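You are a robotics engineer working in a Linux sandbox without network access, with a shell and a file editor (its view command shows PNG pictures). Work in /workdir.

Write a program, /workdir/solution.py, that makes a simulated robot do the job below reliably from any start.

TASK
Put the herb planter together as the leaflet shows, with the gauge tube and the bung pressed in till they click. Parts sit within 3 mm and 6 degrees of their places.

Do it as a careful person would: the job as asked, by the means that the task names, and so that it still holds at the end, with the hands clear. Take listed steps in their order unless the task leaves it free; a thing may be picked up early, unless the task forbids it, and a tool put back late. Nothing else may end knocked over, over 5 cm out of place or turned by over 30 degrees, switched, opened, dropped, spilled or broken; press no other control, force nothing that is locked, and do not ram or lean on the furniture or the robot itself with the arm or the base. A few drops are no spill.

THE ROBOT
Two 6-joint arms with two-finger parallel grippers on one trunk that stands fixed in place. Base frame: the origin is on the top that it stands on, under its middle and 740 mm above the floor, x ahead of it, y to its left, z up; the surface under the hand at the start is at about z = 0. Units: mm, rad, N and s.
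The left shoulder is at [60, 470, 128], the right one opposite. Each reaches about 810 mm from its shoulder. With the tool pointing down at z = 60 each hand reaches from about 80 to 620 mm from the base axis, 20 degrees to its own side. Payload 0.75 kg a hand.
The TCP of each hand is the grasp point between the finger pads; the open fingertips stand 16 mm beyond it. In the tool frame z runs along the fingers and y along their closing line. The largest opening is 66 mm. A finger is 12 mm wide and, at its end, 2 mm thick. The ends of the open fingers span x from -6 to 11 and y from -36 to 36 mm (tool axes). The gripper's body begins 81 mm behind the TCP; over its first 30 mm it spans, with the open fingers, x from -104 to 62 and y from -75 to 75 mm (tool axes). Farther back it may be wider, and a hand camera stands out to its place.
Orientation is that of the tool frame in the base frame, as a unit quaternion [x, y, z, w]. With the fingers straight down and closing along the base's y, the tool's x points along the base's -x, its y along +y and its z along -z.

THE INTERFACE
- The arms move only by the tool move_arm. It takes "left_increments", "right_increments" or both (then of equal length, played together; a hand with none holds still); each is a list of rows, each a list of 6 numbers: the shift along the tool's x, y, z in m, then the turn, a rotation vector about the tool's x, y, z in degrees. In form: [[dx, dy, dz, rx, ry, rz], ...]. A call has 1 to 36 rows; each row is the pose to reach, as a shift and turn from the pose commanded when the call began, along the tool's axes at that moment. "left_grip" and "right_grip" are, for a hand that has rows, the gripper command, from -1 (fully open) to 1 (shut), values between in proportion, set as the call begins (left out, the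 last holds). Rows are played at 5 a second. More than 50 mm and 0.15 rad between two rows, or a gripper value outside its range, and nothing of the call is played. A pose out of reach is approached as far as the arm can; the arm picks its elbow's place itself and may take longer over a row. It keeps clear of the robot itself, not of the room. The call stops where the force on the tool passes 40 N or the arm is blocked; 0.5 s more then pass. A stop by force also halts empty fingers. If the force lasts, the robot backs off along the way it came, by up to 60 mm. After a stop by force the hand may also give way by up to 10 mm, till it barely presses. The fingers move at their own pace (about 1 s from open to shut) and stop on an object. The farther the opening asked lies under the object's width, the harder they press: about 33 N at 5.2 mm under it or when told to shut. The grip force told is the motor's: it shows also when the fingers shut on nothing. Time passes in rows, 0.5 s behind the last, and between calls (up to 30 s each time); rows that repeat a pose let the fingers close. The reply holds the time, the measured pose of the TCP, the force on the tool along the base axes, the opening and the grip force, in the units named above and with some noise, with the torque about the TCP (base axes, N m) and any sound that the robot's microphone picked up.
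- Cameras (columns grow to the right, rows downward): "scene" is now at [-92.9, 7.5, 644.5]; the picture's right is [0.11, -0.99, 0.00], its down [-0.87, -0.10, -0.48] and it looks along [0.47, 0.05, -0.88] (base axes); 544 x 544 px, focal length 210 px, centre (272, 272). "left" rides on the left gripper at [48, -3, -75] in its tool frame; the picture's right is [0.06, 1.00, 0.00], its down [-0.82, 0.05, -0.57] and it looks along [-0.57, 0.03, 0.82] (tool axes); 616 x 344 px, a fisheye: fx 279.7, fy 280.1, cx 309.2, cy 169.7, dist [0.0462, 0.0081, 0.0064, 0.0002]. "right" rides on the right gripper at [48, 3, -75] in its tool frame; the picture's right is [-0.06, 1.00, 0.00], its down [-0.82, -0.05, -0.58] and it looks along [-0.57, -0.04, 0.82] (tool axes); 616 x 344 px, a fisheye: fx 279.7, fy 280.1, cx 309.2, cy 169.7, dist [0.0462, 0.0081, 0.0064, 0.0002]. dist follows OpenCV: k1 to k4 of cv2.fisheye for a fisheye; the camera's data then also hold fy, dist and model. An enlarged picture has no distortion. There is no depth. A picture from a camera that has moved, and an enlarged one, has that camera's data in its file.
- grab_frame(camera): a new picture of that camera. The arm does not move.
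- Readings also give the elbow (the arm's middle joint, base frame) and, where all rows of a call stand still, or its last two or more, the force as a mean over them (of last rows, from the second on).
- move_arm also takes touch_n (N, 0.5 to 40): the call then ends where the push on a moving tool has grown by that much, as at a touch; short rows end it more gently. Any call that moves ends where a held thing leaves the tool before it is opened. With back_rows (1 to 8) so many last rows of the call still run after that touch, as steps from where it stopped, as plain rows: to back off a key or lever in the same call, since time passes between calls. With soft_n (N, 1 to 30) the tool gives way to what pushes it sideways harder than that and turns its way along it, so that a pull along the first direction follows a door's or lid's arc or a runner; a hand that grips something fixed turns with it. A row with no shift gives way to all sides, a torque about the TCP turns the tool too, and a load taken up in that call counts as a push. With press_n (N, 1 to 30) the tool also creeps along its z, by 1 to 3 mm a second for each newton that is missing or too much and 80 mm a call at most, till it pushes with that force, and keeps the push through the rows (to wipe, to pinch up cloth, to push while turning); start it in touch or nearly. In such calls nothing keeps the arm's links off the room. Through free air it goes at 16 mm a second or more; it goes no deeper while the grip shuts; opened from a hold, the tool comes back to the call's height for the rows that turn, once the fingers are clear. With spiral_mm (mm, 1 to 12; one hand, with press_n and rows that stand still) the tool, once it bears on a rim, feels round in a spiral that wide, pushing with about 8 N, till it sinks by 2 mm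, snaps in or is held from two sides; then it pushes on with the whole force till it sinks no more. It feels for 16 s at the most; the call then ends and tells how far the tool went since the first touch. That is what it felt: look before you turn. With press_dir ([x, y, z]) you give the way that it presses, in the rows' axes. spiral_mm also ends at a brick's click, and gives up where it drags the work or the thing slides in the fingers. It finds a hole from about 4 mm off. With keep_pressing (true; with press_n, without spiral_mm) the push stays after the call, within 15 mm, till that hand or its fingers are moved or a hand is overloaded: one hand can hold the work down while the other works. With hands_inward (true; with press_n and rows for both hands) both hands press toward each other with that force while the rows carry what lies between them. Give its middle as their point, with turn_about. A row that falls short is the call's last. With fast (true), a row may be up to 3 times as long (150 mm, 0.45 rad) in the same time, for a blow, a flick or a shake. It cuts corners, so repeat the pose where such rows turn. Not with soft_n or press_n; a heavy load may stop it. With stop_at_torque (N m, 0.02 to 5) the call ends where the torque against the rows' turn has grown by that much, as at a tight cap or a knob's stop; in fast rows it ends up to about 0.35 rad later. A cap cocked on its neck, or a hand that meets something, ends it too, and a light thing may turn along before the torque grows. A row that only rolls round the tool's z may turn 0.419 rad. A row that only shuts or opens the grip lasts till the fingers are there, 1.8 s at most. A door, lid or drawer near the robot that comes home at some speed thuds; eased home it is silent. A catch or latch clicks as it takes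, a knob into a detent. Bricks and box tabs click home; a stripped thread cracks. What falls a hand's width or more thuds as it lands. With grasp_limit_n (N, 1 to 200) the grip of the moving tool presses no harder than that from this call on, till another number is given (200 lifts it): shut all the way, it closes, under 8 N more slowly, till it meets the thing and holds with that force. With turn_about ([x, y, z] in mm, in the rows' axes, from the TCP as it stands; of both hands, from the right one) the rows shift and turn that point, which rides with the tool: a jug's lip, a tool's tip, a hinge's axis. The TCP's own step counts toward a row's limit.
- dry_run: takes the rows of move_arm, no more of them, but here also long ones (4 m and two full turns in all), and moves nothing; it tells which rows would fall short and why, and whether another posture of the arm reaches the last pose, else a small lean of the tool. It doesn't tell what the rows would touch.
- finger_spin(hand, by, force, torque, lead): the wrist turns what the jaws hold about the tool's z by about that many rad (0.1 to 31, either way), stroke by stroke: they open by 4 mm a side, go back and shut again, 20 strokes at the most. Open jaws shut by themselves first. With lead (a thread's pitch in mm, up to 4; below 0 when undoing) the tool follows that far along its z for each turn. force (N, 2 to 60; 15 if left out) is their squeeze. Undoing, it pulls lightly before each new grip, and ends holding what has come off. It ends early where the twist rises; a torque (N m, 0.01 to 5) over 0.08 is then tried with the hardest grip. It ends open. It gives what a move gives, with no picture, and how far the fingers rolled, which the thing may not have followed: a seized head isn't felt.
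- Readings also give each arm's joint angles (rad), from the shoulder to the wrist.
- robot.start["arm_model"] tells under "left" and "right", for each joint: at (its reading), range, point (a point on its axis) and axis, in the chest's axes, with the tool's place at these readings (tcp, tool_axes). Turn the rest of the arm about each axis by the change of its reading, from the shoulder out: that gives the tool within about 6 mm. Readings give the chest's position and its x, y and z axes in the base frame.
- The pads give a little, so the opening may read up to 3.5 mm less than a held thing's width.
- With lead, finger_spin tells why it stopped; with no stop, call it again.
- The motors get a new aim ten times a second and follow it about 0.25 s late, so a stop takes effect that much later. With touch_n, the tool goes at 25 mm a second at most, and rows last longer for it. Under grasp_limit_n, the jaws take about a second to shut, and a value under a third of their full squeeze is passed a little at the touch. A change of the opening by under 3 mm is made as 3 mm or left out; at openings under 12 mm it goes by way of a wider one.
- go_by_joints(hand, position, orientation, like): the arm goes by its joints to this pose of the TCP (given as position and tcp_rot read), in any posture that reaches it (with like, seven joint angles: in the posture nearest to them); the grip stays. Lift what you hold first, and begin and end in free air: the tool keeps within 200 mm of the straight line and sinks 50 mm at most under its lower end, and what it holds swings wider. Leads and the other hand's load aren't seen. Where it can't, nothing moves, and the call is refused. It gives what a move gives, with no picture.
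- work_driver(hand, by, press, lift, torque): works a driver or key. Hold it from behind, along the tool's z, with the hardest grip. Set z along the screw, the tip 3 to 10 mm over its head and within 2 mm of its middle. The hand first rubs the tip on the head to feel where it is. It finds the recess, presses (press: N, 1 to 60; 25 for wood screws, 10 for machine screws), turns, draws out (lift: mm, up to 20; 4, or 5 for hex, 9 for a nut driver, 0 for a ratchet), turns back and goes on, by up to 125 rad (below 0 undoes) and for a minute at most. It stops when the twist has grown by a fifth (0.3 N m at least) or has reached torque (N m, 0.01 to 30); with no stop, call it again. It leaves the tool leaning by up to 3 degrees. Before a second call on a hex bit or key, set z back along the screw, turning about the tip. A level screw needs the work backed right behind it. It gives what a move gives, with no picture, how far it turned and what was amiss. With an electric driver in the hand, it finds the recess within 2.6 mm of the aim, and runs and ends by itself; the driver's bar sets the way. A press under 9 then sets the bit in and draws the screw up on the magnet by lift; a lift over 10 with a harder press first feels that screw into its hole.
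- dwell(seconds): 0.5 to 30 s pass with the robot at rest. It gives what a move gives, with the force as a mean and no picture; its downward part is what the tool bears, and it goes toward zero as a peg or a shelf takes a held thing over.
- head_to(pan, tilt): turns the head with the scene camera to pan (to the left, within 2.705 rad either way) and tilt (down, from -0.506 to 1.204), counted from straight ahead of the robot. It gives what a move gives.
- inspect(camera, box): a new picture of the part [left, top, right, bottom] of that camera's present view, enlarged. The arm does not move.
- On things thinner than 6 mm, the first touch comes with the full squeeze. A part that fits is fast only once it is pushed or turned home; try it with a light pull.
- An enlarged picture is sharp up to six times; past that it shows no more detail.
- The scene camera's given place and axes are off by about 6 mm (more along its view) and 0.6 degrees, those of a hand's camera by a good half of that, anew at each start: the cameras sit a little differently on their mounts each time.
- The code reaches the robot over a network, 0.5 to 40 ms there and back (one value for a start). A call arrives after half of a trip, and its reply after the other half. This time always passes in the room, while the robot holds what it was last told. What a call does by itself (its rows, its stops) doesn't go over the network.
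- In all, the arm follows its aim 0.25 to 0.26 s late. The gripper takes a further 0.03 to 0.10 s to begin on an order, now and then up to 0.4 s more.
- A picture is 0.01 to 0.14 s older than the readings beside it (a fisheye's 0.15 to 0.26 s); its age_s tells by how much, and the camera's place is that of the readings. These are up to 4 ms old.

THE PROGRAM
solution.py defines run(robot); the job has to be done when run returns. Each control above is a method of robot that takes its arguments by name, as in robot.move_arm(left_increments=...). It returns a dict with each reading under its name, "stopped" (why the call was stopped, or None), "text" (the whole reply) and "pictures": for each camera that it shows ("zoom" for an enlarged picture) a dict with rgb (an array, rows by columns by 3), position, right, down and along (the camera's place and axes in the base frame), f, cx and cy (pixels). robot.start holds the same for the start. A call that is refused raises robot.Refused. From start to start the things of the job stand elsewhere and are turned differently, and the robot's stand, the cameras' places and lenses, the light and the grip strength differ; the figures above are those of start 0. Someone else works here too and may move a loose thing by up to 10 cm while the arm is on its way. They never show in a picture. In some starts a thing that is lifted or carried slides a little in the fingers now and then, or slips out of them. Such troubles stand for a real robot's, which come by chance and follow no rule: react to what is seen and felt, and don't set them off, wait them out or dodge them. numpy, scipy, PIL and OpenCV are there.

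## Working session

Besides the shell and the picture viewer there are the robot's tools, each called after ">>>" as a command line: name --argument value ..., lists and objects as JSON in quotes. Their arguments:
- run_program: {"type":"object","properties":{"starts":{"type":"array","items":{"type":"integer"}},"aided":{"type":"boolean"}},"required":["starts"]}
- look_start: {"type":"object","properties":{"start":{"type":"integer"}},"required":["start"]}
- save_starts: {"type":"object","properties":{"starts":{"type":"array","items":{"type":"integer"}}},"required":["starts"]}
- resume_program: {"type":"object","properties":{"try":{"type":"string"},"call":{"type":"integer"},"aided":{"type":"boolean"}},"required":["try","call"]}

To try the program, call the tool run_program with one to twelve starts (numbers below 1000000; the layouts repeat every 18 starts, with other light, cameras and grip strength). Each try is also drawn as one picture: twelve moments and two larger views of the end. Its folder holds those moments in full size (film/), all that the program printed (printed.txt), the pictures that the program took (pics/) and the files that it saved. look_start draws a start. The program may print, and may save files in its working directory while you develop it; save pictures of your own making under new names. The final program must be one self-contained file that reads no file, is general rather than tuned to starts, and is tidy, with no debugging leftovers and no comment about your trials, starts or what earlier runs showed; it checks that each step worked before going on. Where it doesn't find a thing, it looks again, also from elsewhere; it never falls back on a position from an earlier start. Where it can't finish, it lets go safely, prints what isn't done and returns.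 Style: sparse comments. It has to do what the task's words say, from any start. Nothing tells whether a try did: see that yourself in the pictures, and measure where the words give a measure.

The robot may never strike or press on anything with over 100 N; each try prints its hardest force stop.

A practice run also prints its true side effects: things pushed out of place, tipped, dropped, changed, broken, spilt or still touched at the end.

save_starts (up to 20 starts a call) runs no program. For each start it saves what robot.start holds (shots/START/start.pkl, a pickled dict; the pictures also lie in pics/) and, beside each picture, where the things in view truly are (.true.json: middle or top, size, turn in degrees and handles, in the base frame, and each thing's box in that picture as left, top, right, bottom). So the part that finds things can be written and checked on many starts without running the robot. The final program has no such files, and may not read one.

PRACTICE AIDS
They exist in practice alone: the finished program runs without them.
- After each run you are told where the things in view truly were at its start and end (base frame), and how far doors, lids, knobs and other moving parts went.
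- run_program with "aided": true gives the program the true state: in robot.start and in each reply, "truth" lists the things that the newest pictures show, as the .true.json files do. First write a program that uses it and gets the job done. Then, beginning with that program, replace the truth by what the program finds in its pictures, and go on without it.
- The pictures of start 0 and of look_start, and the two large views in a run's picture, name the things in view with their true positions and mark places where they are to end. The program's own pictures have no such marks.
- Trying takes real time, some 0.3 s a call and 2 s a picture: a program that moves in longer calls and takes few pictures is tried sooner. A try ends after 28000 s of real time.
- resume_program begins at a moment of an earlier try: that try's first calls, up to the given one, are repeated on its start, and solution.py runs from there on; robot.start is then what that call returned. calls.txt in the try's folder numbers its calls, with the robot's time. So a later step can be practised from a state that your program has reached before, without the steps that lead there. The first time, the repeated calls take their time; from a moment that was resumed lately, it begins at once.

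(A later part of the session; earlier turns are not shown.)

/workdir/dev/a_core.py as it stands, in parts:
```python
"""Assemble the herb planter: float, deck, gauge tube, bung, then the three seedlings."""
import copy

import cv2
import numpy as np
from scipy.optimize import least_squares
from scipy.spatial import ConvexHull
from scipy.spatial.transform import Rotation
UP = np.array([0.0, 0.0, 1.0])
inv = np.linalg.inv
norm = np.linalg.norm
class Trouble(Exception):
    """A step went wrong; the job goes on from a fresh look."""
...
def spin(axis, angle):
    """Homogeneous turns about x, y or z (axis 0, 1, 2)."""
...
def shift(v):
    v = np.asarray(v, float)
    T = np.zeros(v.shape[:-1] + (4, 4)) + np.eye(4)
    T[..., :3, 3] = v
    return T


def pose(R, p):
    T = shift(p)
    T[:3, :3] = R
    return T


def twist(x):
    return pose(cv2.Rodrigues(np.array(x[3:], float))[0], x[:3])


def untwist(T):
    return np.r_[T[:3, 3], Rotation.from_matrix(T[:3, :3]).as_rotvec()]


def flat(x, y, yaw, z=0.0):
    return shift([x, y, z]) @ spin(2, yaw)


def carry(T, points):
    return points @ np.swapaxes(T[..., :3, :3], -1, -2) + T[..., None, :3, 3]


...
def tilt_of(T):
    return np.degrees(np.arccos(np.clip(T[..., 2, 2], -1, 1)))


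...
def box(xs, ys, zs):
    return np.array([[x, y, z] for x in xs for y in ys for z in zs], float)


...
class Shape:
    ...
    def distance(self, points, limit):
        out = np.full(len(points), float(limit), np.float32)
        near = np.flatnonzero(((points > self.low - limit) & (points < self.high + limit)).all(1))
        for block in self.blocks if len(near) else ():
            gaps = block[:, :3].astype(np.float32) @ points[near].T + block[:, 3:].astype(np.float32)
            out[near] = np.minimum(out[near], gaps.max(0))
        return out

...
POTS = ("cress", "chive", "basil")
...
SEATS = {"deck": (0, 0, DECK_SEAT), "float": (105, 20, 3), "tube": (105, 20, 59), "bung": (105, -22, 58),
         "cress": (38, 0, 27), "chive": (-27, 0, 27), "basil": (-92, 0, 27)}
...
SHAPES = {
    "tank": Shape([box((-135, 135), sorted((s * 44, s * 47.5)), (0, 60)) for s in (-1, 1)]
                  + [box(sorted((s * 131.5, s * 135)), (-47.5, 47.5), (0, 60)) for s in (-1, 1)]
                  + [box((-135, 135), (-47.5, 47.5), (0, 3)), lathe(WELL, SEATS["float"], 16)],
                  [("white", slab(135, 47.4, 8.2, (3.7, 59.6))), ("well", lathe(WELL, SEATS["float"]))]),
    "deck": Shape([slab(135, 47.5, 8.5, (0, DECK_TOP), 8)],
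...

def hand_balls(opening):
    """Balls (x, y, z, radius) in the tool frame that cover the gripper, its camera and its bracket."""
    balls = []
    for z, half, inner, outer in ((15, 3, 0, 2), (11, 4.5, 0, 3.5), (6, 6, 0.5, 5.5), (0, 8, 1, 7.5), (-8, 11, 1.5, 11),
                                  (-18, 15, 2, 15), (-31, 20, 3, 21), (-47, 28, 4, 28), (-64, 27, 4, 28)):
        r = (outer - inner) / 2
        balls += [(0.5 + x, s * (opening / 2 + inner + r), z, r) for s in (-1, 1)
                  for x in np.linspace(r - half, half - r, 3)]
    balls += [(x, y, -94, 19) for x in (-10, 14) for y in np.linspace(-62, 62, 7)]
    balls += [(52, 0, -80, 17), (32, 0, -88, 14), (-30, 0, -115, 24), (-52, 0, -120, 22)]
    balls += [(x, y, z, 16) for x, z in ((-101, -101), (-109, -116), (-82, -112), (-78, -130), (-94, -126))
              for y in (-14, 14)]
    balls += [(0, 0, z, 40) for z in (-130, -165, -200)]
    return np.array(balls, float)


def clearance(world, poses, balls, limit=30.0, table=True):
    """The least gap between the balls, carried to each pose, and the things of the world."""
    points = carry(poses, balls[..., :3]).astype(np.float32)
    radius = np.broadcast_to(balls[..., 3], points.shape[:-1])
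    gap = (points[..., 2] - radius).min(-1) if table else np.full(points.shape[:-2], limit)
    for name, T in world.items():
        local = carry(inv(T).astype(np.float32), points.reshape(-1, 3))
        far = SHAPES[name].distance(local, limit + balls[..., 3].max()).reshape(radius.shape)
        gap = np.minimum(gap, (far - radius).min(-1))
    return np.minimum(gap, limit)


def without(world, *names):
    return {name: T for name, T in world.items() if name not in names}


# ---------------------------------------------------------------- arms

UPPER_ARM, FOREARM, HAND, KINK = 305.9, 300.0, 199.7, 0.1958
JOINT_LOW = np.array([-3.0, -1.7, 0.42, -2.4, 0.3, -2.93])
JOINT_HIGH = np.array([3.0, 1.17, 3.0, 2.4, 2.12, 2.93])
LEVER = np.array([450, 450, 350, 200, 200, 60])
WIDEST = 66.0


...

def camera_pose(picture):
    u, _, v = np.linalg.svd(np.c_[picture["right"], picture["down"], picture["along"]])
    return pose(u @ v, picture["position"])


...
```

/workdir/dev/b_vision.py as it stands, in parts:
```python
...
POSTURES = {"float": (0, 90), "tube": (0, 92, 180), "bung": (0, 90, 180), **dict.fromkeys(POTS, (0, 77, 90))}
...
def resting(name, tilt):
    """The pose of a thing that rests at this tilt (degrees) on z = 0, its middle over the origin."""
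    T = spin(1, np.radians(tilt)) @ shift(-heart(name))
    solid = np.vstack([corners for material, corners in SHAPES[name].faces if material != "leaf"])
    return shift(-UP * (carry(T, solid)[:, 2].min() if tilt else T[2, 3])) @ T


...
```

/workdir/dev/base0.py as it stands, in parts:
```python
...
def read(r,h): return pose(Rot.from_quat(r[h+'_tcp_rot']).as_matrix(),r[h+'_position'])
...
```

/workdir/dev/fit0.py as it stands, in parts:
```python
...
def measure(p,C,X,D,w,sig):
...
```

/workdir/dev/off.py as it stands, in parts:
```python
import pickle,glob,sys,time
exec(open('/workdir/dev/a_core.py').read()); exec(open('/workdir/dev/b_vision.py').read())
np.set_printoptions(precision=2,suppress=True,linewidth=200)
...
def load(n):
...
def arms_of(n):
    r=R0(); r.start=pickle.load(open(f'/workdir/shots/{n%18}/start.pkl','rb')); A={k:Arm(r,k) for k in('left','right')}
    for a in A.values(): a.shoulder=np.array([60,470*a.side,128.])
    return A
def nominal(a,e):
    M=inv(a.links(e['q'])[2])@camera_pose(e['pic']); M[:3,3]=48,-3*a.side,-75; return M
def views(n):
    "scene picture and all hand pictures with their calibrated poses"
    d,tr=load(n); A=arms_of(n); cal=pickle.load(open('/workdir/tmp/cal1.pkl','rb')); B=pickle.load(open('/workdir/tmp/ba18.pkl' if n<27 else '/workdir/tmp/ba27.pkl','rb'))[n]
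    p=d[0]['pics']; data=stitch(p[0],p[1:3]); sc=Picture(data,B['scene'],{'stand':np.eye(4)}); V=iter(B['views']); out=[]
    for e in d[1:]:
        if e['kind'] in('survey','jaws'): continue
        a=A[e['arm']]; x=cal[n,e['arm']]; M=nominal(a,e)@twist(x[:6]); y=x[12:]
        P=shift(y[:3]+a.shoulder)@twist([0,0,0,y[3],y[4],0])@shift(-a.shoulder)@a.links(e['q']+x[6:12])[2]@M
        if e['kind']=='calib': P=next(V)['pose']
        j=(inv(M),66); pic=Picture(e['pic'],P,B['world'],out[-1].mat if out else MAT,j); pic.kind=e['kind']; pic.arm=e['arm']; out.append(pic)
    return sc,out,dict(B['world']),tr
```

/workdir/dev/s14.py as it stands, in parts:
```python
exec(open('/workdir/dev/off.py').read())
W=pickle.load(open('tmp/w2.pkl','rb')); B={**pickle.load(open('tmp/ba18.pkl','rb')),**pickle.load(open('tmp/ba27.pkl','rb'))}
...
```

View /workdir/tmp/a.png

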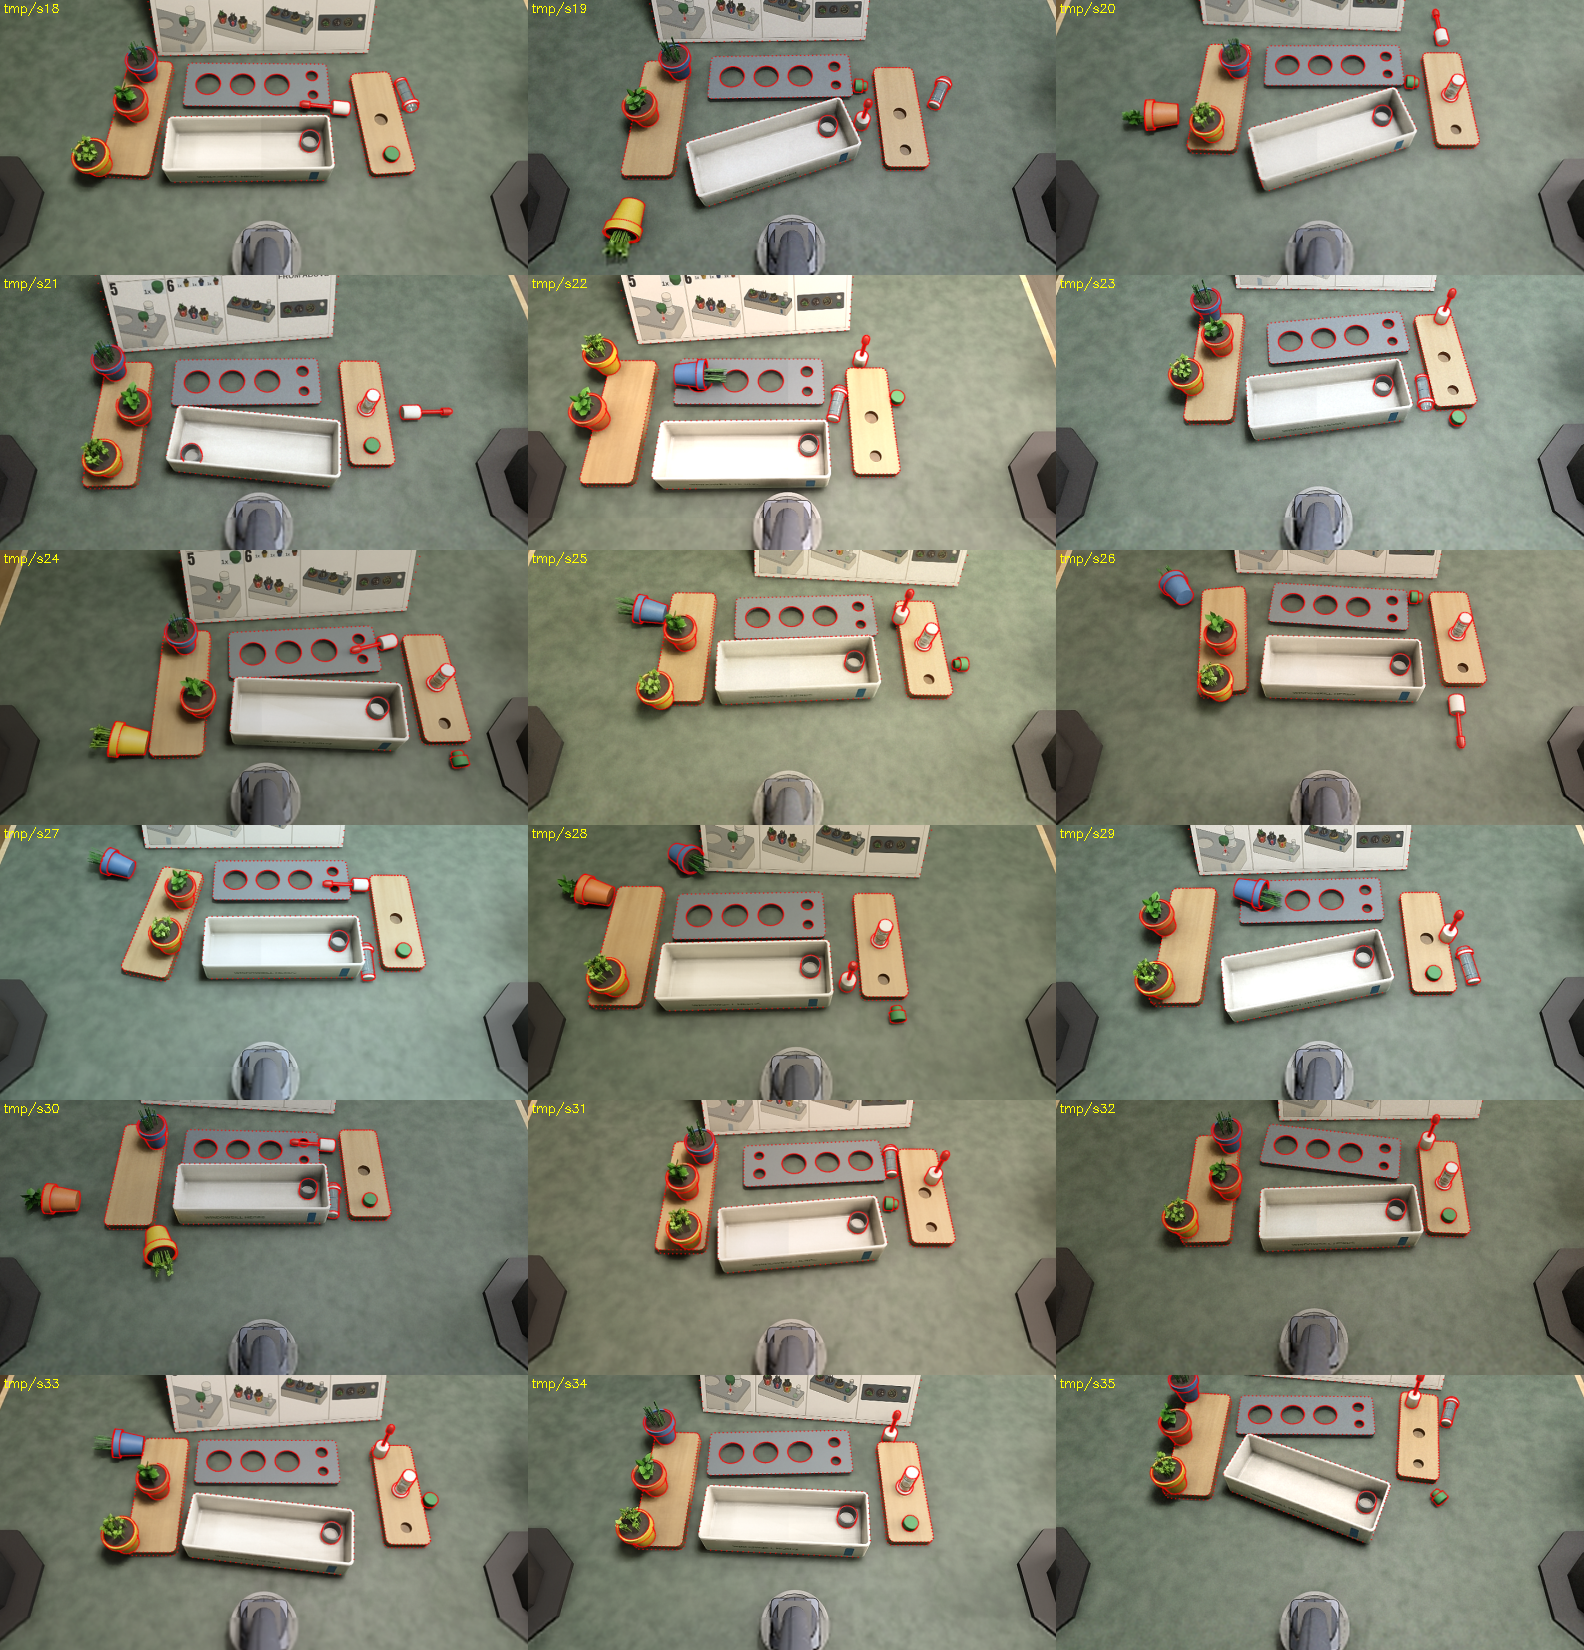

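```bash
cd /workdir && cat runs/008_start12/log.txt | cut -c1-260; cat shots/0/pics/*scene.true.json | python3 -c "
import json,sys
j=json.load(sys.stdin)
print(type(j))
for t in (j if isinstance(j,list) else j.get('things',j.get('truth'))): print(t)
" | cut -c1-420 | head -14
```

```text
down       cmd [ 120. -130.  100.] at [ 120.2 -130.   106.5] qerr [-2.5 16.2  3.3  5.9 -7.2 -3.2] F [0.5, 1.3, 3.4] t 8.5 None
hold       cmd [ 120. -130.  100.] at [ 120.1 -130.1  105.3] qerr [-3.7 15.7 -0.5  7.6 -1.7 -5. ] F [-0.9, -0.3, 2.8] t 10.2 None
[1, 0, 0]  cmd [ 121. -130.  100.] at [ 120.7 -130.1  104.2] qerr [-3.7 12.   0.3  5.6 -2.7 -4.3] F [0.0, -0.7, 2.7] t 10.9 None
[1, 0, 0]  cmd [ 122. -130.  100.] at [ 121.1 -130.2  104.1] qerr [-5.4 12.5 -0.7  5.6 -2.2 -7.7] F [-1.0, -1.0, 2.4] t 11.6 None
[1, 0, 0]  cmd [ 123. -130.  100.] at [ 123.3 -130.4  103.8] qerr [-1.8 12.  -1.3  5.5 -1.2 -4.1] F [-0.3, -1.5, 1.5] t 12.3 None
[1, 0, 0]  cmd [ 124. -130.  100.] at [ 123.5 -130.4  102.6] qerr [-4.7  8.2 -0.9  6.7 -2.2 -7.5] F [-0.7, -4.4, 0.3] t 13.1 None
[1, 0, 0]  cmd [ 125. -130.  100.] at [ 124.3 -130.8  102.5] qerr [-5.1  9.4 -2.7  6.7 -1.5 -6.1] F [-0.7, -2.3, -0.2] t 13.8 None
[-1, 0, 0] cmd [ 124. -130.  100.] at [ 124.6 -130.4  102.5] qerr [-0.8  8.4 -1.4  5.2 -0.2 -1.2] F [0.0, 1.4, 1.9] t 14.5 None
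[-1, 0, 0] cmd [ 123. -130.  100.] at [ 124.6 -130.4  102.4] qerr [ 1.1  8.5 -1.9  6.9  1.5 -1.7] F [0.9, 0.2, 0.3] t 15.2 None
[-1, 0, 0] cmd [ 122. -130.  100.] at [ 123.4 -130.2  102.3] qerr [ 0.4  7.8 -1.5  7.   1.7 -2.4] F [0.2, -0.8, 0.3] t 15.9 None
[-1, 0, 0] cmd [ 121. -130.  100.] at [ 123.4 -130.2  102.3] qerr [ 3.3  7.3 -0.8  7.   1.5  0.4] F [-0.1, 1.1, 0.8] t 16.6 None
[-1, 0, 0] cmd [ 120. -130.  100.] at [ 121.1 -129.9  102.3] qerr [-0.6  7.1 -0.6  7.   1.4 -3.5] F [0.5, 0.3, 0.4] t 17.3 None
[0, 1, 0]  cmd [ 120. -129.  100.] at [ 120.6 -129.8  102.3] qerr [-1.6 10.  -4.3  7.   2.2 -4.5] F [-0.1, -1.7, 2.7] t 18.1 None
[0, 1, 0]  cmd [ 120. -128.  100.] at [ 120.6 -129.8  102.2] qerr [-1.1 12.9 -8.3  7.   3.3 -4. ] F [-1.2, -2.8, -0.5] t 18.8 None
[0, 1, 0]  cmd [ 120. -127.  100.] at [ 120.6 -129.1  101. ] qerr [ 0.1  9.6 -8.6  5.1  2.8 -2. ] F [-1.4, -6.4, -1.0] t 19.5 None
[0, 1, 0]  cmd [ 120. -126.  100.] at [ 120.6 -128.4  100.8] qerr [ -1.4  10.1 -10.    8.2   3.4  -4.8] F [0.1, -7.2, -0.5] t 20.2 None
[0, 1, 0]  cmd [ 120. -125.  100.] at [ 120.6 -128.2  100.9] qerr [ -1.   12.6 -12.8   8.2   3.8  -4.4] F [-0.5, -6.4, -1.2] t 20.9 None
[0, -1, 0] cmd [ 120. -126.  100.] at [ 120.6 -128.1  101. ] qerr [ 0.1  9.6 -8.6  5.1  2.8 -2. ] F [-0.8, -6.0, -1.1] t 21.6 None
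[0, -1, 0] cmd [ 120. -127.  100.] at [ 120.6 -128.   101. ] qerr [-1.3  7.1 -5.4  6.8  3.4 -4.1] F [-0.3, -5.3, -1.7] t 22.4 None
[0, -1, 0] cmd [ 120. -128.  100.] at [ 120.6 -127.9  101.1] qerr [-1.9  4.  -1.1  6.8  2.2 -4.7] F [0.6, -2.2, -1.0] t 23.1 None
[0, -1, 0] cmd [ 120. -129.  100.] at [ 120.7 -127.9  101.1] qerr [-2.1  1.   2.8  6.8  1.4 -4.9] F [0.1, 3.6, 0.3] t 23.8 None
[0, -1, 0] cmd [ 120. -130.  100.] at [ 120.6 -128.1  100.9] qerr [-3.5 -2.6  6.5  8.2 -0.4 -6.9] F [2.5, 6.3, -0.7] t 24.5 None
[0, 0, 1]  cmd [ 120.  -130.   101.5] at [ 120.6 -128.4  100.9] qerr [-3.4 -3.7  2.5  8.2  4.8 -6.8] F [1.6, 5.5, -1.2] t 25.2 None
[0, 0, 1]  cmd [ 120. -130.  103.] at [ 120.6 -130.1  100.9] qerr [-2.2 -4.1 -2.5  7.6  4.6 -5.4] F [0.3, 6.0, -2.9] t 25.9 None
[0, 0, 1]  cmd [ 120.  -130.   104.5] at [ 120.2 -130.7  101.2] qerr [-2.8 -7.2 -3.   7.   2.5 -5.6] F [1.0, 1.9, -3.5] t 26.6 None
[0, 0, 1]  cmd [ 120. -130.  106.] at [ 120.2 -131.1  101.3] qerr [-3.3 -8.8 -6.1  8.4  5.7 -6.7] F [0.6, 2.1, -4.0] t 27.4 None
[0, 0, 1]  cmd [ 120.  -130.   107.5] at [ 120.1 -132.3  102.7] qerr [-2.  -7.7 -7.9  6.4  2.3 -4.6] F [0.3, -0.5, -4.9] t 28.1 None
[0, 0, -1] cmd [ 120. -130.  106.] at [ 120.  -132.2  102.9] qerr [-3.2 -4.9 -5.2  8.1 -1.9 -6.5] F [0.9, 3.3, -2.0] t 28.8 None
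[0, 0, -1] cmd [ 120.  -130.   104.5] at [ 120.3 -131.3  102.9] qerr [-2.2 -3.1 -2.   7.  -2.6 -5. ] F [2.5, 4.1, -0.3] t 29.5 None
[0, 0, -1] cmd [ 120. -130.  103.] at [ 119.7 -130.3  102.9] qerr [-4.7 -0.3  0.   7.6 -1.8 -7.8] F [1.8, 5.8, 0.5] t 30.2 None
[0, 0, -1] cmd [ 120.  -130.   101.5] at [ 119.8 -129.8  102.8] qerr [-4.1  2.7  1.4  6.5 -1.7 -6.7] F [0.7, 4.6, 0.9] t 30.9 None
[0, 0, -1] cmd [ 120. -130.  100.] at [ 120.3 -128.6  103. ] qerr [-2.6  3.8  6.1  5.3 -3.3 -3.1] F [0.3, 2.8, 2.2] t 31.6 None
slow       cmd [ 120. -130.   90.] at [ 120.3 -127.9   95.6] qerr [-3.3  9.2  8.9  6.  -5.8 -4.1] F [0.3, 0.8, 3.5] t 33.0 None
slow       cmd [ 120. -130.   80.] at [ 120.2 -128.4   85.7] qerr [-3.3 11.4  6.6  6.1 -5.7 -4.4] F [0.1, 0.4, 2.8] t 34.3 None
slow       cmd [ 120. -130.   70.] at [ 120.1 -127.5   75.4] qerr [-4.1  9.   8.8  6.2 -5.5 -5.4] F [0.7, 0.9, 3.9] t 35.6 None
shut       cmd [ 120. -130.   70.] at [ 120.2 -127.7   73.9] qerr [-3.7  7.   5.7  6.2 -0.4 -5. ] F [1.0, 0.9, 2.7] t 38.1 None
touch      cmd [ 120.9 -126.6   18.1] at [ 120.9 -126.6   18.1] qerr [0. 0. 0. 0. 0. 0.] F [0.3, 1.4, -0.3] t 41.3 stopped in row 14 (right hand): the force on the tool changed by as much as was asked; the commanded pose now lies on the row's line, as far alon
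clock: 41.3
left_position: [406.9, 314.5, 225.6]
left_tcp_rot: [0.002, 1.0, 0.004, -0.005]
left_contact_force: [-1.7, 0.4, -0.9]
left_torque: [-0.03, -0.05, 0.0]
left_width: 66.1
left_grip_force: 0.0
left_joint angles: [0.424, 0.079, 0.0, 1.484, -0.003, 1.593, 0.421]
left_elbow: [134.9, 435.9, 421.9]
right_position: [120.9, -126.6, 18.1]
right_tcp_rot: [-0.499, 0.866, 0.004, 0.008]
right_contact_force: [0.3, 1.4, -0.3]
right_torque: [0.18, 0.04, -0.04]
right_width: 0.0
right_grip_force: 25.6
right_joint angles: [1.398, 0.192, 0.0, 2.079, -0.007, 0.853, 0.356]
right_elbow: [79.9, -355.9, 411.1]
right joints allow a turn about the tool's z of: [2.618, -3.316]
chest position: [-0.1, 0.0, 128.2]
chest axes: [[1.0, 0.0, 0.0], [0.0, 1.0, 0.0], [0.0, 0.0, 1.0]]
head pan, tilt: [0.262, 0.906]
stopped in row 14 (right hand): the force on the tool changed by as much as was asked; the commanded pose now lies on the row's line, as far along as the tool got
hold       cmd [ 120.9 -126.6   18.1] at [ 121.  -126.7   18.1] qerr [ 0.3  0.2 -0.3  0.   0.1 -2.4] F [1.4, 5.4, -0.5] t 42.5 None
up         cmd [ 120.9 -126.6   28.1] at [ 119.7 -132.4   20.9] qerr [  0.9 -14.7  -9.   -3.3  -4.4   3. ] F [-0.5, -0.9, -5.1] t 43.8 None
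up         cmd [ 120.9 -126.6   48.1] at [ 120.  -132.1   40.5] qerr [  1.6 -15.   -9.8  -3.1  -3.4   5.1] F [-0.1, -0.1, -4.9] t 45.7 None
dn         cmd [ 120.9 -126.6   26.1] at [ 121.5 -126.8   30.1] qerr [  3.4   8.9   4.   -3.8 -12.6   5.9] F [0.0, 1.0, 2.8] t 47.8 None
dn         cmd [ 120.9 -126.6   23.1] at [ 121.5 -126.1   26.9] qerr [  3.1   6.7   6.3  -3.8 -12.8   5.6] F [0.8, 0.5, 3.0] t 48.9 None
dn         cmd [ 120.9 -126.6   20.1] at [ 121.3 -127.    23.2] qerr [  2.2   7.    3.   -2.1 -11.3   3.7] F [0.5, 0.8, 3.8] t 50.0 None
dn         cmd [ 120.9 -126.6   17.1] at [ 121.9 -127.2   20.2] qerr [  4.    7.3   2.6  -2.2 -11.1   5.5] F [-0.1, 0.3, 3.5] t 51.1 None
dn         cmd [ 120.9 -126.6   14.1] at [ 122.1 -126.4   18.2] qerr [  4.9   8.2   5.5  -4.  -13.5   7.6] F [0.9, 0.6, 8.6] t 52.3 None
dn         cmd [ 120.9 -126.6   11.1] at [ 122.  -126.5   18.2] qerr [  3.7  17.4   4.7  -1.6 -17.7   4.9] F [-1.0, -1.4, 17.5] t 53.4 None
dn         cmd [ 120.9 -126.6    8.1] at [ 122.  -126.5   18.2] qerr [  4.4  25.1   6.3  -3.4 -25.5   6.9] F [-0.8, -4.8, 24.8] t 54.5 None
dn         cmd [ 120.9 -126.6    5.1] at [ 122.  -126.5   18.2] qerr [  4.4  32.    9.   -3.5 -35.1   7. ] F [-1.8, -10.1, 31.8] t 55.6 None
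dn         cmd [ 122.6 -126.8   18.3] at [ 122.6 -126.8   18.3] qerr [0. 0. 0. 0. 0. 0.] F [-0.2, 1.7, 2.3] t 56.7 stopped in row 3 (right hand): the force on the tool passed its limit at 45 N (the readings are from after the stop); the commanded pose is now t
dn         cmd [ 122.6 -126.8   15.3] at [ 122.5 -126.7   18.2] qerr [-0.3  6.3  3.3 -0.  -9.5 -0.3] F [-0.3, -0.6, 10.4] t 57.8 None
dn         cmd [ 122.6 -126.8   12.3] at [ 122.5 -126.8   18.2] qerr [ -0.4  14.8   3.6   0.2 -15.5  -0.5] F [-0.9, -6.3, 20.5] t 58.9 None
up         cmd [ 122.6 -126.8   42.3] at [ 122.  -130.    35.1] qerr [ -0.9 -14.9  -8.3   1.8   6.1  -3.8] F [0.1, -1.3, -6.1] t 61.4 None
press      cmd [ 122.8 -122.5   18.3] at [ 122.8 -122.5   18.3] qerr [0. 0. 0. 0. 0. 0.] F [0.6, 1.2, 2.6] t 63.6 stopped in row 9 (right hand): the force on the tool passed its limit at 50 N (the readings are from after the stop); the commanded pose is now th
clock: 63.6
left_position: [407.1, 314.4, 225.7]
left_tcp_rot: [0.002, 1.0, 0.004, -0.005]
left_contact_force: [-0.2, 0.0, -0.4]
left_mean force: [-0.47, 0.32, -0.19]
left_torque: [0.01, 0.01, -0.01]
left_width: 66.1
left_grip_force: 0.1
left_joint angles: [0.424, 0.079, 0.0, 1.482, -0.005, 1.593, 0.421]
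left_elbow: [136.0, 436.0, 422.1]
right_position: [122.8, -122.5, 18.3]
right_tcp_rot: [-0.499, 0.866, 0.015, 0.016]
right_contact_force: [0.6, 1.2, 2.6]
right_mean force: [-0.11, -1.78, 7.02]
right_torque: [-0.1, 0.06, -0.01]
right_width: 0.0
right_grip_force: 0.0
right_joint angles: [1.395, 0.19, 0.0, 2.08, -0.007, 0.827, 0.353]
right_elbow: [79.9, -355.9, 411.0]
right joints allow a turn about the tool's z of: [2.618, -3.316]
chest position: [-0.1, 0.0, 128.2]
chest axes: [[1.0, 0.0, 0.0], [0.0, 1.0, 0.0], [0.0, 0.0, 1.0]]
head pan, tilt: [0.262, 0.906]
stops so far: 2, the hardest at 50 N
stopped in row 9 (right hand): the force on the tool passed its limit at 50 N (the readings are from after the stop); the commanded pose is now the measured one
hold       cmd [ 122.8 -122.5   18.3] at [ 122.8 -122.5   18.3] qerr [0. 0. 0. 0. 0. 0.] F [0.0, 1.6, 1.9] t 64.7 None
up         cmd [ 122.8 -122.5   58.3] at [ 122.8 -125.6   51.9] qerr [  0.8 -12.7  -7.5   1.6   3.1  -0.2] F [-0.6, -0.6, -4.8] t 68.0 None
<class 'dict'>
{'name': 'planter tank', 'centre': [171.0, 30.0, 30.0], 'size': [270.0, 95.0, 60.0], 'yaw': -89.0, 'tilt': 0, 'foot_top_z': [0.0, 60.0], 'box': [229, 270, 320, 312]}
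{'name': 'planter deck', 'centre': [310.0, 20.0, 7.0], 'size': [270.0, 95.0, 13.0], 'yaw': -90.0, 'tilt': 0, 'foot_top_z': [0.0, 13.0], 'box': [243, 242, 321, 273]}
{'name': 'basil seedling', 'centre': [243.0, 232.0, 62.0], 'size': [54.0, 54.0, 88.0], 'yaw': -93.0, 'tilt': 0, 'foot_top_z': [18.0, 106.0], 'box': [207, 249, 225, 271]}
{'name': 'chive seedling', 'centre': [326.0, 228.0, 62.0], 'size': [54.0, 54.0, 88.0], 'yaw': -93.0, 'tilt': 0, 'foot_top_z': [18.0, 106.0], 'box': [215, 228, 232, 250]}
{'name': 'cress seedling', 'centre': [143.0, 277.0, 62.0], 'size': [54.0, 54.0, 88.0], 'yaw': 106.0, 'tilt': 0, 'foot_top_z': [18.0, 106.0], 'box': [183, 275, 204, 297]}
{'name': 'level float', 'centre': [261.0, -104.0, 16.0], 'size': [25.0, 25.0, 89.0], 'yaw': -8.0, 'tilt': 85, 'foot_top_z': [-5.0, 38.0], 'box': [305, 268, 332, 278]}
{'name': 'gauge tube', 'centre': [289.0, -259.0, 13.0], 'size': [29.0, 29.0, 65.0], 'yaw': -74.0, 'tilt': 92, 'foot_top_z': [-8.0, 33.0], 'box': [358, 261, 370, 280]}
{'name': 'filler bung', 'centre': [165.0, -208.0, 21.0], 'size': [25.0, 25.0, 23.0], 'yaw': -85.0, 'tilt': 0, 'foot_top_z': [9.0, 32.0], 'box': [347, 297, 356, 306]}
{'name': 'planter leaflet', 'centre': [482.0, 11.0, 133.0], 'size': [420.0, 193.0, 265.0], 'yaw': -88.0, 'tilt': 0, 'foot_top_z': [0.0, 265.0], 'box': [227, 143, 368, 246]}
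{'name': 'gauge board', 'centre': [235.0, -203.0, 9.0], 'size': [75.0, 200.0, 18.0], 'yaw': -85.0, 'tilt': 0, 'foot_top_z': [0.0, 18.0], 'box': [333, 256, 364, 314]}
{'name': 'seedling board', 'centre': [243.0, 232.0, 9.0], 'size': [85.0, 230.0, 18.0], 'yaw': -93.0, 'tilt': 0, 'foot_top_z': [0.0, 18.0], 'box': [199, 240, 240, 301]}
```

```bash
cd /workdir && cp -r dev tmp/dev_backup1 && python3 - <<'EOF'
import re
s=open('dev/a_core.py').read()
head=s[:s.index('def hand_balls(opening):')]
tail='''def hand_balls(opening):
    """Balls (x, y, z, radius) in the tool frame: on the fingertips, the fingers, then the body, camera and bracket."""
    balls = []
    for z in (16, 12, 7, 2, -4, -10, -17, -25, -33, -41, -50, -64):
        left, right, thick = (np.interp(-z, (-16, 25, 50), row) for row in ((-1.7, -8.5, -16), (8.4, 15.5, 34), (2, 22, 34)))
        corners = [(x, y) for x in (left, right) for y in (0, thick)] + [((left + right) / 2, thick)]
        balls += [(x, s * (opening / 2 + y), z, (16 - z) / 40) for s in (-1, 1) for x, y in corners]
    balls += [(x, y, -94, 19) for x in (-10, 14) for y in np.linspace(-62, 62, 7)]
    balls += [(52, 0, -80, 17), (32, 0, -88, 14), (-30, 0, -115, 24), (-52, 0, -120, 22)]
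    balls += [(x, y, z, 16) for x, z in ((-101, -101), (-109, -116), (-82, -112), (-78, -130), (-94, -126))
              for y in (-14, 14)]
    balls += [(0, 0, z, 40) for z in (-130, -165, -200)]
    return np.array(balls, float)


TIPS, FINGERS, BODY = slice(0, 20), slice(20, 120), slice(120, None)


def clearance(world, poses, balls, limit=30.0, table=True):
    """The least gap between the balls, carried to each pose, and the things of the world."""
    points = carry(poses, balls[..., :3]).astype(np.float32)
    radius = np.broadcast_to(balls[..., 3], points.shape[:-1])
    gap = (points[..., 2] - radius).min(-1) if table else np.full(points.shape[:-2], limit)
    every, span = points.reshape(-1, 3), limit + radius.max()
    corners = box(*zip(every.min(0), every.max(0)))
    for name, T in world.items():
        shape, bounds = SHAPES[name], carry(inv(T), corners)
        if (bounds.min(0) < shape.high + span).all() and (bounds.max(0) > shape.low - span).all():
            far = shape.distance(carry(inv(T).astype(np.float32), every), span).reshape(radius.shape)
            gap = np.minimum(gap, (far - radius).min(-1))
    return np.minimum(gap, limit)


def without(world, *names):
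    return {name: T for name, T in world.items() if name not in names}


# ---------------------------------------------------------------- arms

UPPER_ARM, FOREARM, HAND, KINK = 305.9, 300.0, 199.7, 0.1958
JOINT_LOW = np.array([-3.0, -1.7, 0.42, -2.4, 0.3, -2.93])
JOINT_HIGH = np.array([3.0, 1.17, 3.0, 2.4, 2.14, 2.93])
LEVER = np.array([450, 450, 350, 200, 200, 100])
STIFFNESS = np.array([350, 350, 380, 87, 87, 87]) * 1000.0
FRICTION = np.array([[-3, -13, -8, -5, -6, -4], [3, 9, 6, 5, 6, 4]]) / 1000
# How far an arm may differ from its model: base shift and tilt, joint zeros, then the camera on its mount.
ARM_SPREAD = [5, 2, 1, 0.004, 0.004, 0.01, 0.006, 0.006, 0.033, 0.03, 0.04, 3, 3, 3, 0.005, 0.005, 0.005]
WIDEST = 66.0


class Arm:
    """Joint values are as the motors read them; poses are where the tool truly is."""

    def __init__(self, robot, name):
        self.robot, self.name = robot, name
        start = robot.start
        self.shoulder = np.add(start["chest position"], start["arm_model"][name]["point"][1])
        self.side = np.sign(self.shoulder[1])
        self.lag = FRICTION.copy()
        self.clicks = 0
        self.take(start)
        self.aim = self.q.copy()
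        self.bracket = inv(self.read) @ camera_pose(start["pictures"][name])
        self.bracket[:3, 3] = 48, -3 * self.side, -75
        self.correct(np.zeros(len(ARM_SPREAD)))
        self.rest = self.joints(flat(290, 480 * self.side, 0, 270) @ spin(1, np.pi - 0.15))

    def correct(self, error):
        self.base = shift(self.shoulder) @ twist([*error[:5], 0]) @ shift(-self.shoulder)
        self.offset, self.mount = error[5:11], self.bracket @ twist(error[11:])

    def take(self, reply):
        self.read = pose(Rotation.from_quat(reply[self.name + "_tcp_rot"]).as_matrix(), reply[self.name + "_position"])
        self.q = self.solve(self.read)
        self.opening = reply[self.name + "_width"]
        self.force = np.array(reply[self.name + "_contact_force"])

    def links(self, q):
        """Wrist and tool frames of the ideal arm."""
        base = shift(self.shoulder) @ spin(2, q[..., 0])
        elbow = base @ spin(1, q[..., 1] + KINK) @ shift(UPPER_ARM * UP)
        wrist = elbow @ spin(1, q[..., 2] - KINK) @ shift(FOREARM * UP)
        return wrist, wrist @ spin(2, q[..., 3]) @ spin(1, q[..., 4]) @ spin(2, q[..., 5]) @ shift(HAND * UP)

    def solve(self, T):
        w = T[..., :3, 3] - HAND * T[..., :3, 2] - self.shoulder
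        r, d = np.hypot(w[..., 0], w[..., 1]), norm(w, axis=-1)
        azimuth = np.arctan2(w[..., 1], w[..., 0])
        bend = np.arccos(np.clip((UPPER_ARM ** 2 + d * d - FOREARM ** 2) / (2 * UPPER_ARM * d), -1, 1))
        upper = np.arctan2(r, w[..., 2]) - bend
        fore = np.arctan2(r - UPPER_ARM * np.sin(upper), w[..., 2] - UPPER_ARM * np.cos(upper))
        M = spin(1, -fore) @ spin(2, -azimuth) @ T
        return np.stack([azimuth, upper - KINK, fore - upper + KINK, np.arctan2(M[..., 1, 2], M[..., 0, 2]),
                         np.arccos(np.clip(M[..., 2, 2], -1, 1)), np.arctan2(M[..., 2, 1], -M[..., 2, 0])], -1)

    def tool(self, q=None):
        return self.base @ self.links((self.q if q is None else q) + self.offset)[1]

    def joints(self, T):
        return self.solve(inv(self.base) @ T) - self.offset

    def slack(self, T):
        q = self.joints(T)
        return np.minimum(q - JOINT_LOW, JOINT_HIGH - q).min(-1)

    def room(self, world, q, balls, limit=30.0):
        """Clearance of the hand, what it holds and the forearm."""
        wrist, tool = (self.base @ T for T in self.links(q + self.offset))
        forearm = np.array([(0, 0, z, 42) for z in (-40, -90, -150, -220, -290)], float)
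        return np.minimum(clearance(world, tool, balls, limit), clearance(without(world, "stand"), wrist, forearm, limit))

    def play(self, path, opening=None, **options):
        """Command the joint rows of path."""
        if opening is not None:
            options[self.name + "_grip"] = float(np.clip(1 - 2 * opening / WIDEST, -1, 1))
        for first in range(0, len(path), 36):
            part = np.array(path[first:first + 36])
            steps = [untwist(T) for T in inv(self.links(self.aim)[1]) @ self.links(part)[1]]
            rows = (np.array(steps) * ([0.001] * 3 + [180 / np.pi] * 3)).tolist()
            reply = self.robot.move_arm(**{self.name + "_increments": rows}, **options)
            self.take(reply)
            self.clicks += "click" in reply["text"]
            if reply["stopped"] or "out of reach" in reply["text"]:
                self.aim = self.q.copy()
                raise Trouble(f"the {self.name} arm {(reply['stopped'] or 'fell short').splitlines()[0]}")
            self.aim = part[-1]

    def sweep(self, waypoints, pace=1.0, **options):
        """Go through joint waypoints, easing in and out."""
        points = np.array([self.aim, *waypoints])
        fine = np.vstack([np.linspace(a, b, 30, endpoint=False) for a, b in zip(points, points[1:])] + [points[-1:]])
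        T = self.links(fine)[1]
        turn = norm(np.diff(T[:, :3, :3], axis=0), axis=(1, 2)) / np.sqrt(2)
        length = np.r_[0, np.cumsum(np.maximum(norm(np.diff(T[:, :3, 3], axis=0), axis=1) / 44, turn / 0.135) + 1e-9)]
        count = int(np.ceil(length[-1] / pace)) + 3
        speed = np.minimum(1, np.minimum(np.arange(1, count + 1), np.arange(count, 0, -1)) / 2.5)
        marks = np.cumsum(speed) / speed.sum() * length[-1]
        self.play(np.transpose([np.interp(marks, length, column) for column in fine.T]), **options)
        self.lag = FRICTION.copy()

    def wait(self, rows=2, **options):
        self.play([self.aim] * rows, **options)

    def step(self, T, push=0.0):
        """A short move to T that allows for the joints' friction, pushing down with push (N) on top."""
        goal = self.joints(T)
        rise = (self.tool(goal + 1e-4 * np.eye(6))[:, 2, 3] - T[2, 3]) / 1e-4
        load = -push * rise / STIFFNESS
        way = np.clip((goal + load - self.q) * LEVER / 0.6, -1, 1)
        aim = goal + load + self.lag.mean(0) + way * (self.lag[1] - self.lag[0]) / 2
        rows = int(max(norm((goal - self.q) * LEVER) / 8, abs(aim - self.aim).max() / 0.05)) + 1
        self.play(np.linspace(self.aim, aim, rows + 1)[1:])
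        return goal, way

    def learn(self, goal, way):
        """Correct the friction allowance by what a free step missed."""
        self.lag += 0.7 * (goal - self.q) * np.array([-way, way]).clip(0)
        self.lag = np.clip(self.lag, FRICTION - 0.02, FRICTION + 0.02)

    def miss(self, T):
        error = untwist(inv(T) @ self.tool())
        return np.hypot(norm(error[:3]), 80 * norm(error[3:]))

    def settle(self, T, within=0.7, tries=6):
        for _ in range(tries):
            if self.miss(T) < within:
                break
            self.learn(*self.step(T))

    def lower(self, T, careful=0.0, limit=7.0):
        """Go straight down to T, over the last careful mm in small steps. Returns the height left where it touched."""
        def height():
            return self.tool()[2, 3] - T[2, 3]
        level, free = height(), None
        while level > 0:
            level = max(0, level - np.clip((level - careful) / 2, 2.5, 14))
            move = self.step(shift(level * UP) @ T)
            if free is not None and self.force[2] - free > limit and height() > level + 0.5:
                self.step(self.tool())
                return height()
            self.learn(*move)
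            free = max(self.force[2], 2) if free is None else 0.7 * free + 0.3 * self.force[2]
        return None

    def rise(self, height, **options):
        """Go straight up, as far as the joints allow."""
        line = shift(np.outer(np.r_[2, 5, np.linspace(10, height, int(height / 8))], UP)) @ self.tool()
        path = self.joints(line[self.slack(line) > min(0, self.slack(self.tool()) - 0.02)])
        if len(path):
            self.play(path + np.where(path[-1] > self.q, FRICTION[1], FRICTION[0]) * (abs(path[-1] - self.q) > 0.01), **options)


'''
rest=s[s.index('def camera_pose(picture):'):]
open('dev/a_core.py','w').write(head+tail+rest)
EOF
cat > dev/c_plan.py <<'EOF'


# ---------------------------------------------------------------- planning

PAD = 3.4
# Where each part can be held: the height on its axis, its width there and the cost of that choice.
HOLDS = {"float": [(78, 11.8, 0), (18, 24.9, 2)], "tube": [(56, 22, 0), (42, 22, 1), (28, 22, 2), (10.7, 28.8, 3)],
         "bung": [(17.5, 24.8, 0)], "deck": [(10, 19.7, 0)], **dict.fromkeys(POTS, [(47.5, 54, 0)])}
WEB = 5.5
# The leans (degrees, towards the camera) of a part in the fingers with which it may be fitted.
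FITTING = {"float": (-35, 15), "tube": (-30, 15), "bung": (-30, 20), "deck": (-40, 40), **dict.fromkeys(POTS, (-45, 45))}
HOVERS = np.array([40, 60, 80, 100])

Grip = namedtuple("Grip", "part width opening lean cost")
Stop = namedtuple("Stop", "cost tool hover")
Move = namedtuple("Move", "cost name arm grip pick place goal")


@cache
def grips(name):
    """The ways to hold a part; part is its pose in the tool frame."""
    found = []
    for (height, width, cost), depth, lean in product(HOLDS[name], (4, 8, 11.5), range(-175, 181, 5)):
        part = shift([PAD, 0, depth]) @ spin(1, np.pi - np.radians(lean)) @ shift(-height * UP)
        if name == "deck":
            found += [Grip(part @ spin(2, s * np.pi / 2) @ shift([-WEB, 0, 0]), width, 38, lean, abs(lean) / 10 + depth / 4)
                      for s in (-1, 1) if abs(lean) <= 40]
            continue
        balls = hand_balls(width) * [1, 1, 1, 0]
        if (clearance({name: part}, np.eye(4), balls[:BODY.start], table=False) > -0.8
                and clearance({name: part}, np.eye(4), hand_balls(width)[BODY], table=False) > 5):
            found += [Grip(part, width, min(WIDEST, width + 2 * gap), lean, cost + depth / 6 + extra)
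                      for gap, extra in ((7, 0), (3, 2))]
    return found


def load_balls(name, part):
    """The held thing as balls in the tool frame."""
    balls = SHAPES[name].balls
    if name == "deck":
        balls = np.c_[box(np.linspace(-128, 128, 13), (-41, 0, 41), [6.5]), np.full(39, 8)]
    return np.c_[carry(part, balls[:, :3]), balls[:, 3]]


def stops(arm, world, name, T, options):
    """For each grip, the best way for the hand to stand when the part is at T, or None."""
    world = without(world, name)
    rolls = spin(2, np.arange(1 if name == "deck" else 48) * np.pi / 24)
    tools = (T @ rolls @ inv([grip.part for grip in options])[:, None]).reshape(-1, 4, 4)
    index = np.repeat(np.arange(len(options)), len(rolls))
    hands = {opening: hand_balls(opening) for opening in {grip.opening for grip in options}}
    hands = np.array([hands[grip.opening] for grip in options])
    cost = 3 * (1 + tools[:, 2, 2])

    def sift(measure, least, scale, weight):
        nonlocal tools, index, cost
        if len(tools):
            value = measure() - least
            good = value > 0
            tools, index, cost = tools[good], index[good], cost[good] + weight * np.exp(-value[good] / scale)

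    sift(lambda: -tools[:, 2, 2], 0.4, 1, 0)
    sift(lambda: np.minimum(arm.slack(tools), arm.slack(shift(HOVERS[0] * UP) @ tools)), 0.02, 0.08, 4)
    sift(lambda: clearance(world, tools, hands[index, TIPS], 8), 0.8, 1.5, 5)
    sift(lambda: arm.room(world, arm.joints(tools), hands[0, BODY], 25), 2, 6, 8)
    sift(lambda: clearance(world, tools, hands[index, FINGERS], 15), 0, 3, 8)
    for height in (12, 28):
        sift(lambda: clearance(world, shift(height * UP) @ tools, hands[index, :BODY.start], 8), 0.5, 2, 2)
    found = []
    for k, grip in enumerate(options):
        best = None
        for j in np.flatnonzero(index == k)[np.argsort(cost[index == k])][:3]:
            line = shift(np.outer(HOVERS, UP)) @ tools[j]
            gaps = clearance(world, line, np.r_[hands[k], load_balls(name, grip.part)], 22)
            gaps[arm.slack(line) < 0.02] = -1
            level = np.argmax(gaps - HOVERS / 20)
            total = cost[j] + (22 - gaps[level]) / 3
            if gaps[level] > 5 and (best is None or total < best.cost):
                best = Stop(total, tools[j], HOVERS[level])
            if gaps[level] > 20:
                break
        found.append(best)
    return found


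class Planner:
    """Finds how to bring a part to its seat, by way of a free place on the table if need be."""

    def __init__(self, arms, world, name):
        self.arms, self.world, self.name = arms, world, name
        self.seat = world["tank"] @ shift(SEATS[name])

    def picks(self, T, options):
        found = {}
        for arm in self.arms:
            pairs = [pair for pair in zip(options, stops(arm, self.world, self.name, T, options)) if pair[1]]
            if pairs:
                found[arm] = pairs
        return found

    def best(self, picks, goal, fitting=False):
        """The cheapest move that starts with one of the picks and ends at goal."""
        moves = []
        low, high = FITTING[self.name] if fitting else (-180, 180)
        for arm, pairs in picks.items():
            pairs = [pair for pair in pairs if low <= pair[0].lean <= high]
            places = stops(arm, self.world, self.name, goal, [grip for grip, _ in pairs]) if pairs else ()
            moves += [Move(grip.cost + pick.cost + place.cost + fitting * abs(grip.lean + 5) / 15,
                           self.name, arm, grip, pick, place, goal) for (grip, pick), place in zip(pairs, places) if place]
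        return min(moves, key=lambda move: move.cost, default=None)

    def direct(self, T):
        low, high = FITTING[self.name]
        return self.best(self.picks(T, [grip for grip in grips(self.name) if low <= grip.lean <= high]), self.seat, True)

    def places(self):
        """Free places on the table, the handiest first."""
        points = box(np.arange(60, 400, 15), np.arange(-345, 346, 15), [0])
        posts = np.array([(0, 0, z, 0) for z in (8, 40)], float)
        room = clearance(without(self.world, self.name), shift(points), posts, 85, table=False)
        way = norm(points - self.world[self.name][:3, 3], axis=1) + 0.5 * norm(points - self.seat[:3, 3], axis=1)
        chosen = []
        for k in np.argsort(way - 6 * room):
            if room[k] > 55 and all(norm(points[k] - other) > 70 for other in chosen):
                chosen.append(points[k])
        return chosen

    def aside(self):
        """A move to a free place: upright if that can be done, else lying with its top turned another way."""
        picks = self.picks(self.world[self.name], grips(self.name))
        picks = {arm: sorted(pairs, key=lambda pair: pair[0].cost + pair[1].cost) for arm, pairs in picks.items()}
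        upright = {arm: [pair for pair in pairs if abs(pair[0].lean) < 68][:40] for arm, pairs in picks.items()}
        moves = []
        for place in self.places():
            move = self.best(upright, shift(place))
            onward = move and self.direct(move.goal)
            if onward:
                moves.append(move._replace(cost=move.cost + onward.cost / 2))
            if len(moves) == 3:
                break
        if moves and min(move.cost for move in moves) < 24:
            return min(moves, key=lambda move: move.cost)
        lying = resting(self.name, POSTURES[self.name][1])
        for place, (arm, pairs) in product(self.places()[:4], picks.items()):
            for turn in (-0.9, 0, 0.9):
                toward = np.arctan2(*(arm.shoulder - place)[1::-1]) + turn
                goal = flat(*place[:2], toward) @ lying
                move = self.best({arm: pairs[:25]}, goal)
                if move:
                    moves.append(move._replace(cost=move.cost + 14 + abs(turn)))
        return min(moves, key=lambda move: move.cost, default=None)

    def next_move(self):
        direct = self.direct(self.world[self.name])
        if self.name == "deck" or direct and direct.cost < 22:
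            return direct
        return min(filter(None, (direct, self.aside())), key=lambda move: move.cost + 5 * (move is not direct), default=None)
EOF
python3 - <<'EOF'
s=open('/workdir/dev/a_core.py').read()
s=s.replace("import copy\n","import copy\nfrom collections import namedtuple\nfrom functools import cache\nfrom itertools import product\n").replace("from scipy.optimize import least_squares\n","")
open('/workdir/dev/a_core.py','w').write(s)
s=open('/workdir/dev/off.py').read()
s=s.replace("exec(open('/workdir/dev/b_vision.py').read())","exec(open('/workdir/dev/b_vision.py').read()); exec(open('/workdir/dev/c_plan.py').read())\nfrom scipy.optimize import least_squares").replace("a.links(e['q'])[2]","a.links(e['q'])[1]").replace("x[6:12])[2]@M","x[6:12])[1]@M")
open('/workdir/dev/off.py','w').write(s)
EOF
cat > dev/p1.py <<'EOF'
exec(open('/workdir/dev/off.py').read())
W=pickle.load(open('tmp/w2.pkl','rb'))
def tl(T): return round(180-float(tilt_of(T)))
for n in map(int,sys.argv[1:]):
    arms=list(arms_of(n).values()); world=dict(W[n]); world['stand']=np.eye(4); print('== layout',n%18)
    for name in ('float','deck','tube','bung')+POTS:
        for k in range(4):
            t0=time.time(); P=Planner(arms,world,name); m=P.next_move()
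            if m is None: print('  ',name,'NO PLAN',round(float(tilt_of(world[name])))); world[name]=P.seat; break
            kind='seat' if m.goal is P.seat else ('stand' if tilt_of(m.goal)<10 else 'lay')+str(m.goal[:2,3].round())
            h=(inv(m.grip.part)@[PAD,0,8,1])[2]
            if m.cost>14 or kind!='seat': print(f'   {name:6s} t{tilt_of(world[name]):3.0f} {m.arm.name[0]} {kind:18s} cost {m.cost:4.1f} lean {m.grip.lean:4d} h {h:3.0f} gap {(m.grip.opening-m.grip.width)/2:.0f} pick {m.pick.cost:4.1f}/{tl(m.pick.tool)}/{m.pick.hover} place {m.place.cost:4.1f}/{tl(m.place.tool)}/{m.place.hover} {time.time()-t0:.1f}s',flush=True)
            world[name]=m.goal
            if kind=='seat': break
EOF
python3 --version; OMP_NUM_THREADS=1 timeout 550 python3 dev/p1.py 18 19 20
```

```text
Python 3.13.15
== layout 0
   float  t 85 r stand[  60. -195.] cost 11.9 lean  -65 h  79 gap 3 pick  5.1/20/60 place  2.1/65/40 6.1s
   tube   t 93 r stand[ 330. -330.] cost 19.9 lean  -60 h  30 gap 3 pick 10.6/36/40 place  2.7/60/40 6.9s
== layout 1
   tube   t 92 r stand[ 375. -315.] cost  7.6 lean  -65 h  43 gap 7 pick  1.6/27/40 place  2.4/65/40 5.1s
   bung   t 89 l stand[330. -75.]   cost 11.0 lean  -50 h  20 gap 7 pick  5.2/39/80 place  2.1/50/40 2.5s
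== layout 2
   float  t 90 r stand[ 390. -345.] cost  9.3 lean  -65 h  79 gap 7 pick  4.6/29/40 place  2.1/65/40 3.4s
   bung   t 90 r stand[345. -30.]   cost 14.4 lean  -55 h  20 gap 3 pick  6.0/38/60 place  2.7/55/40 2.2s
```

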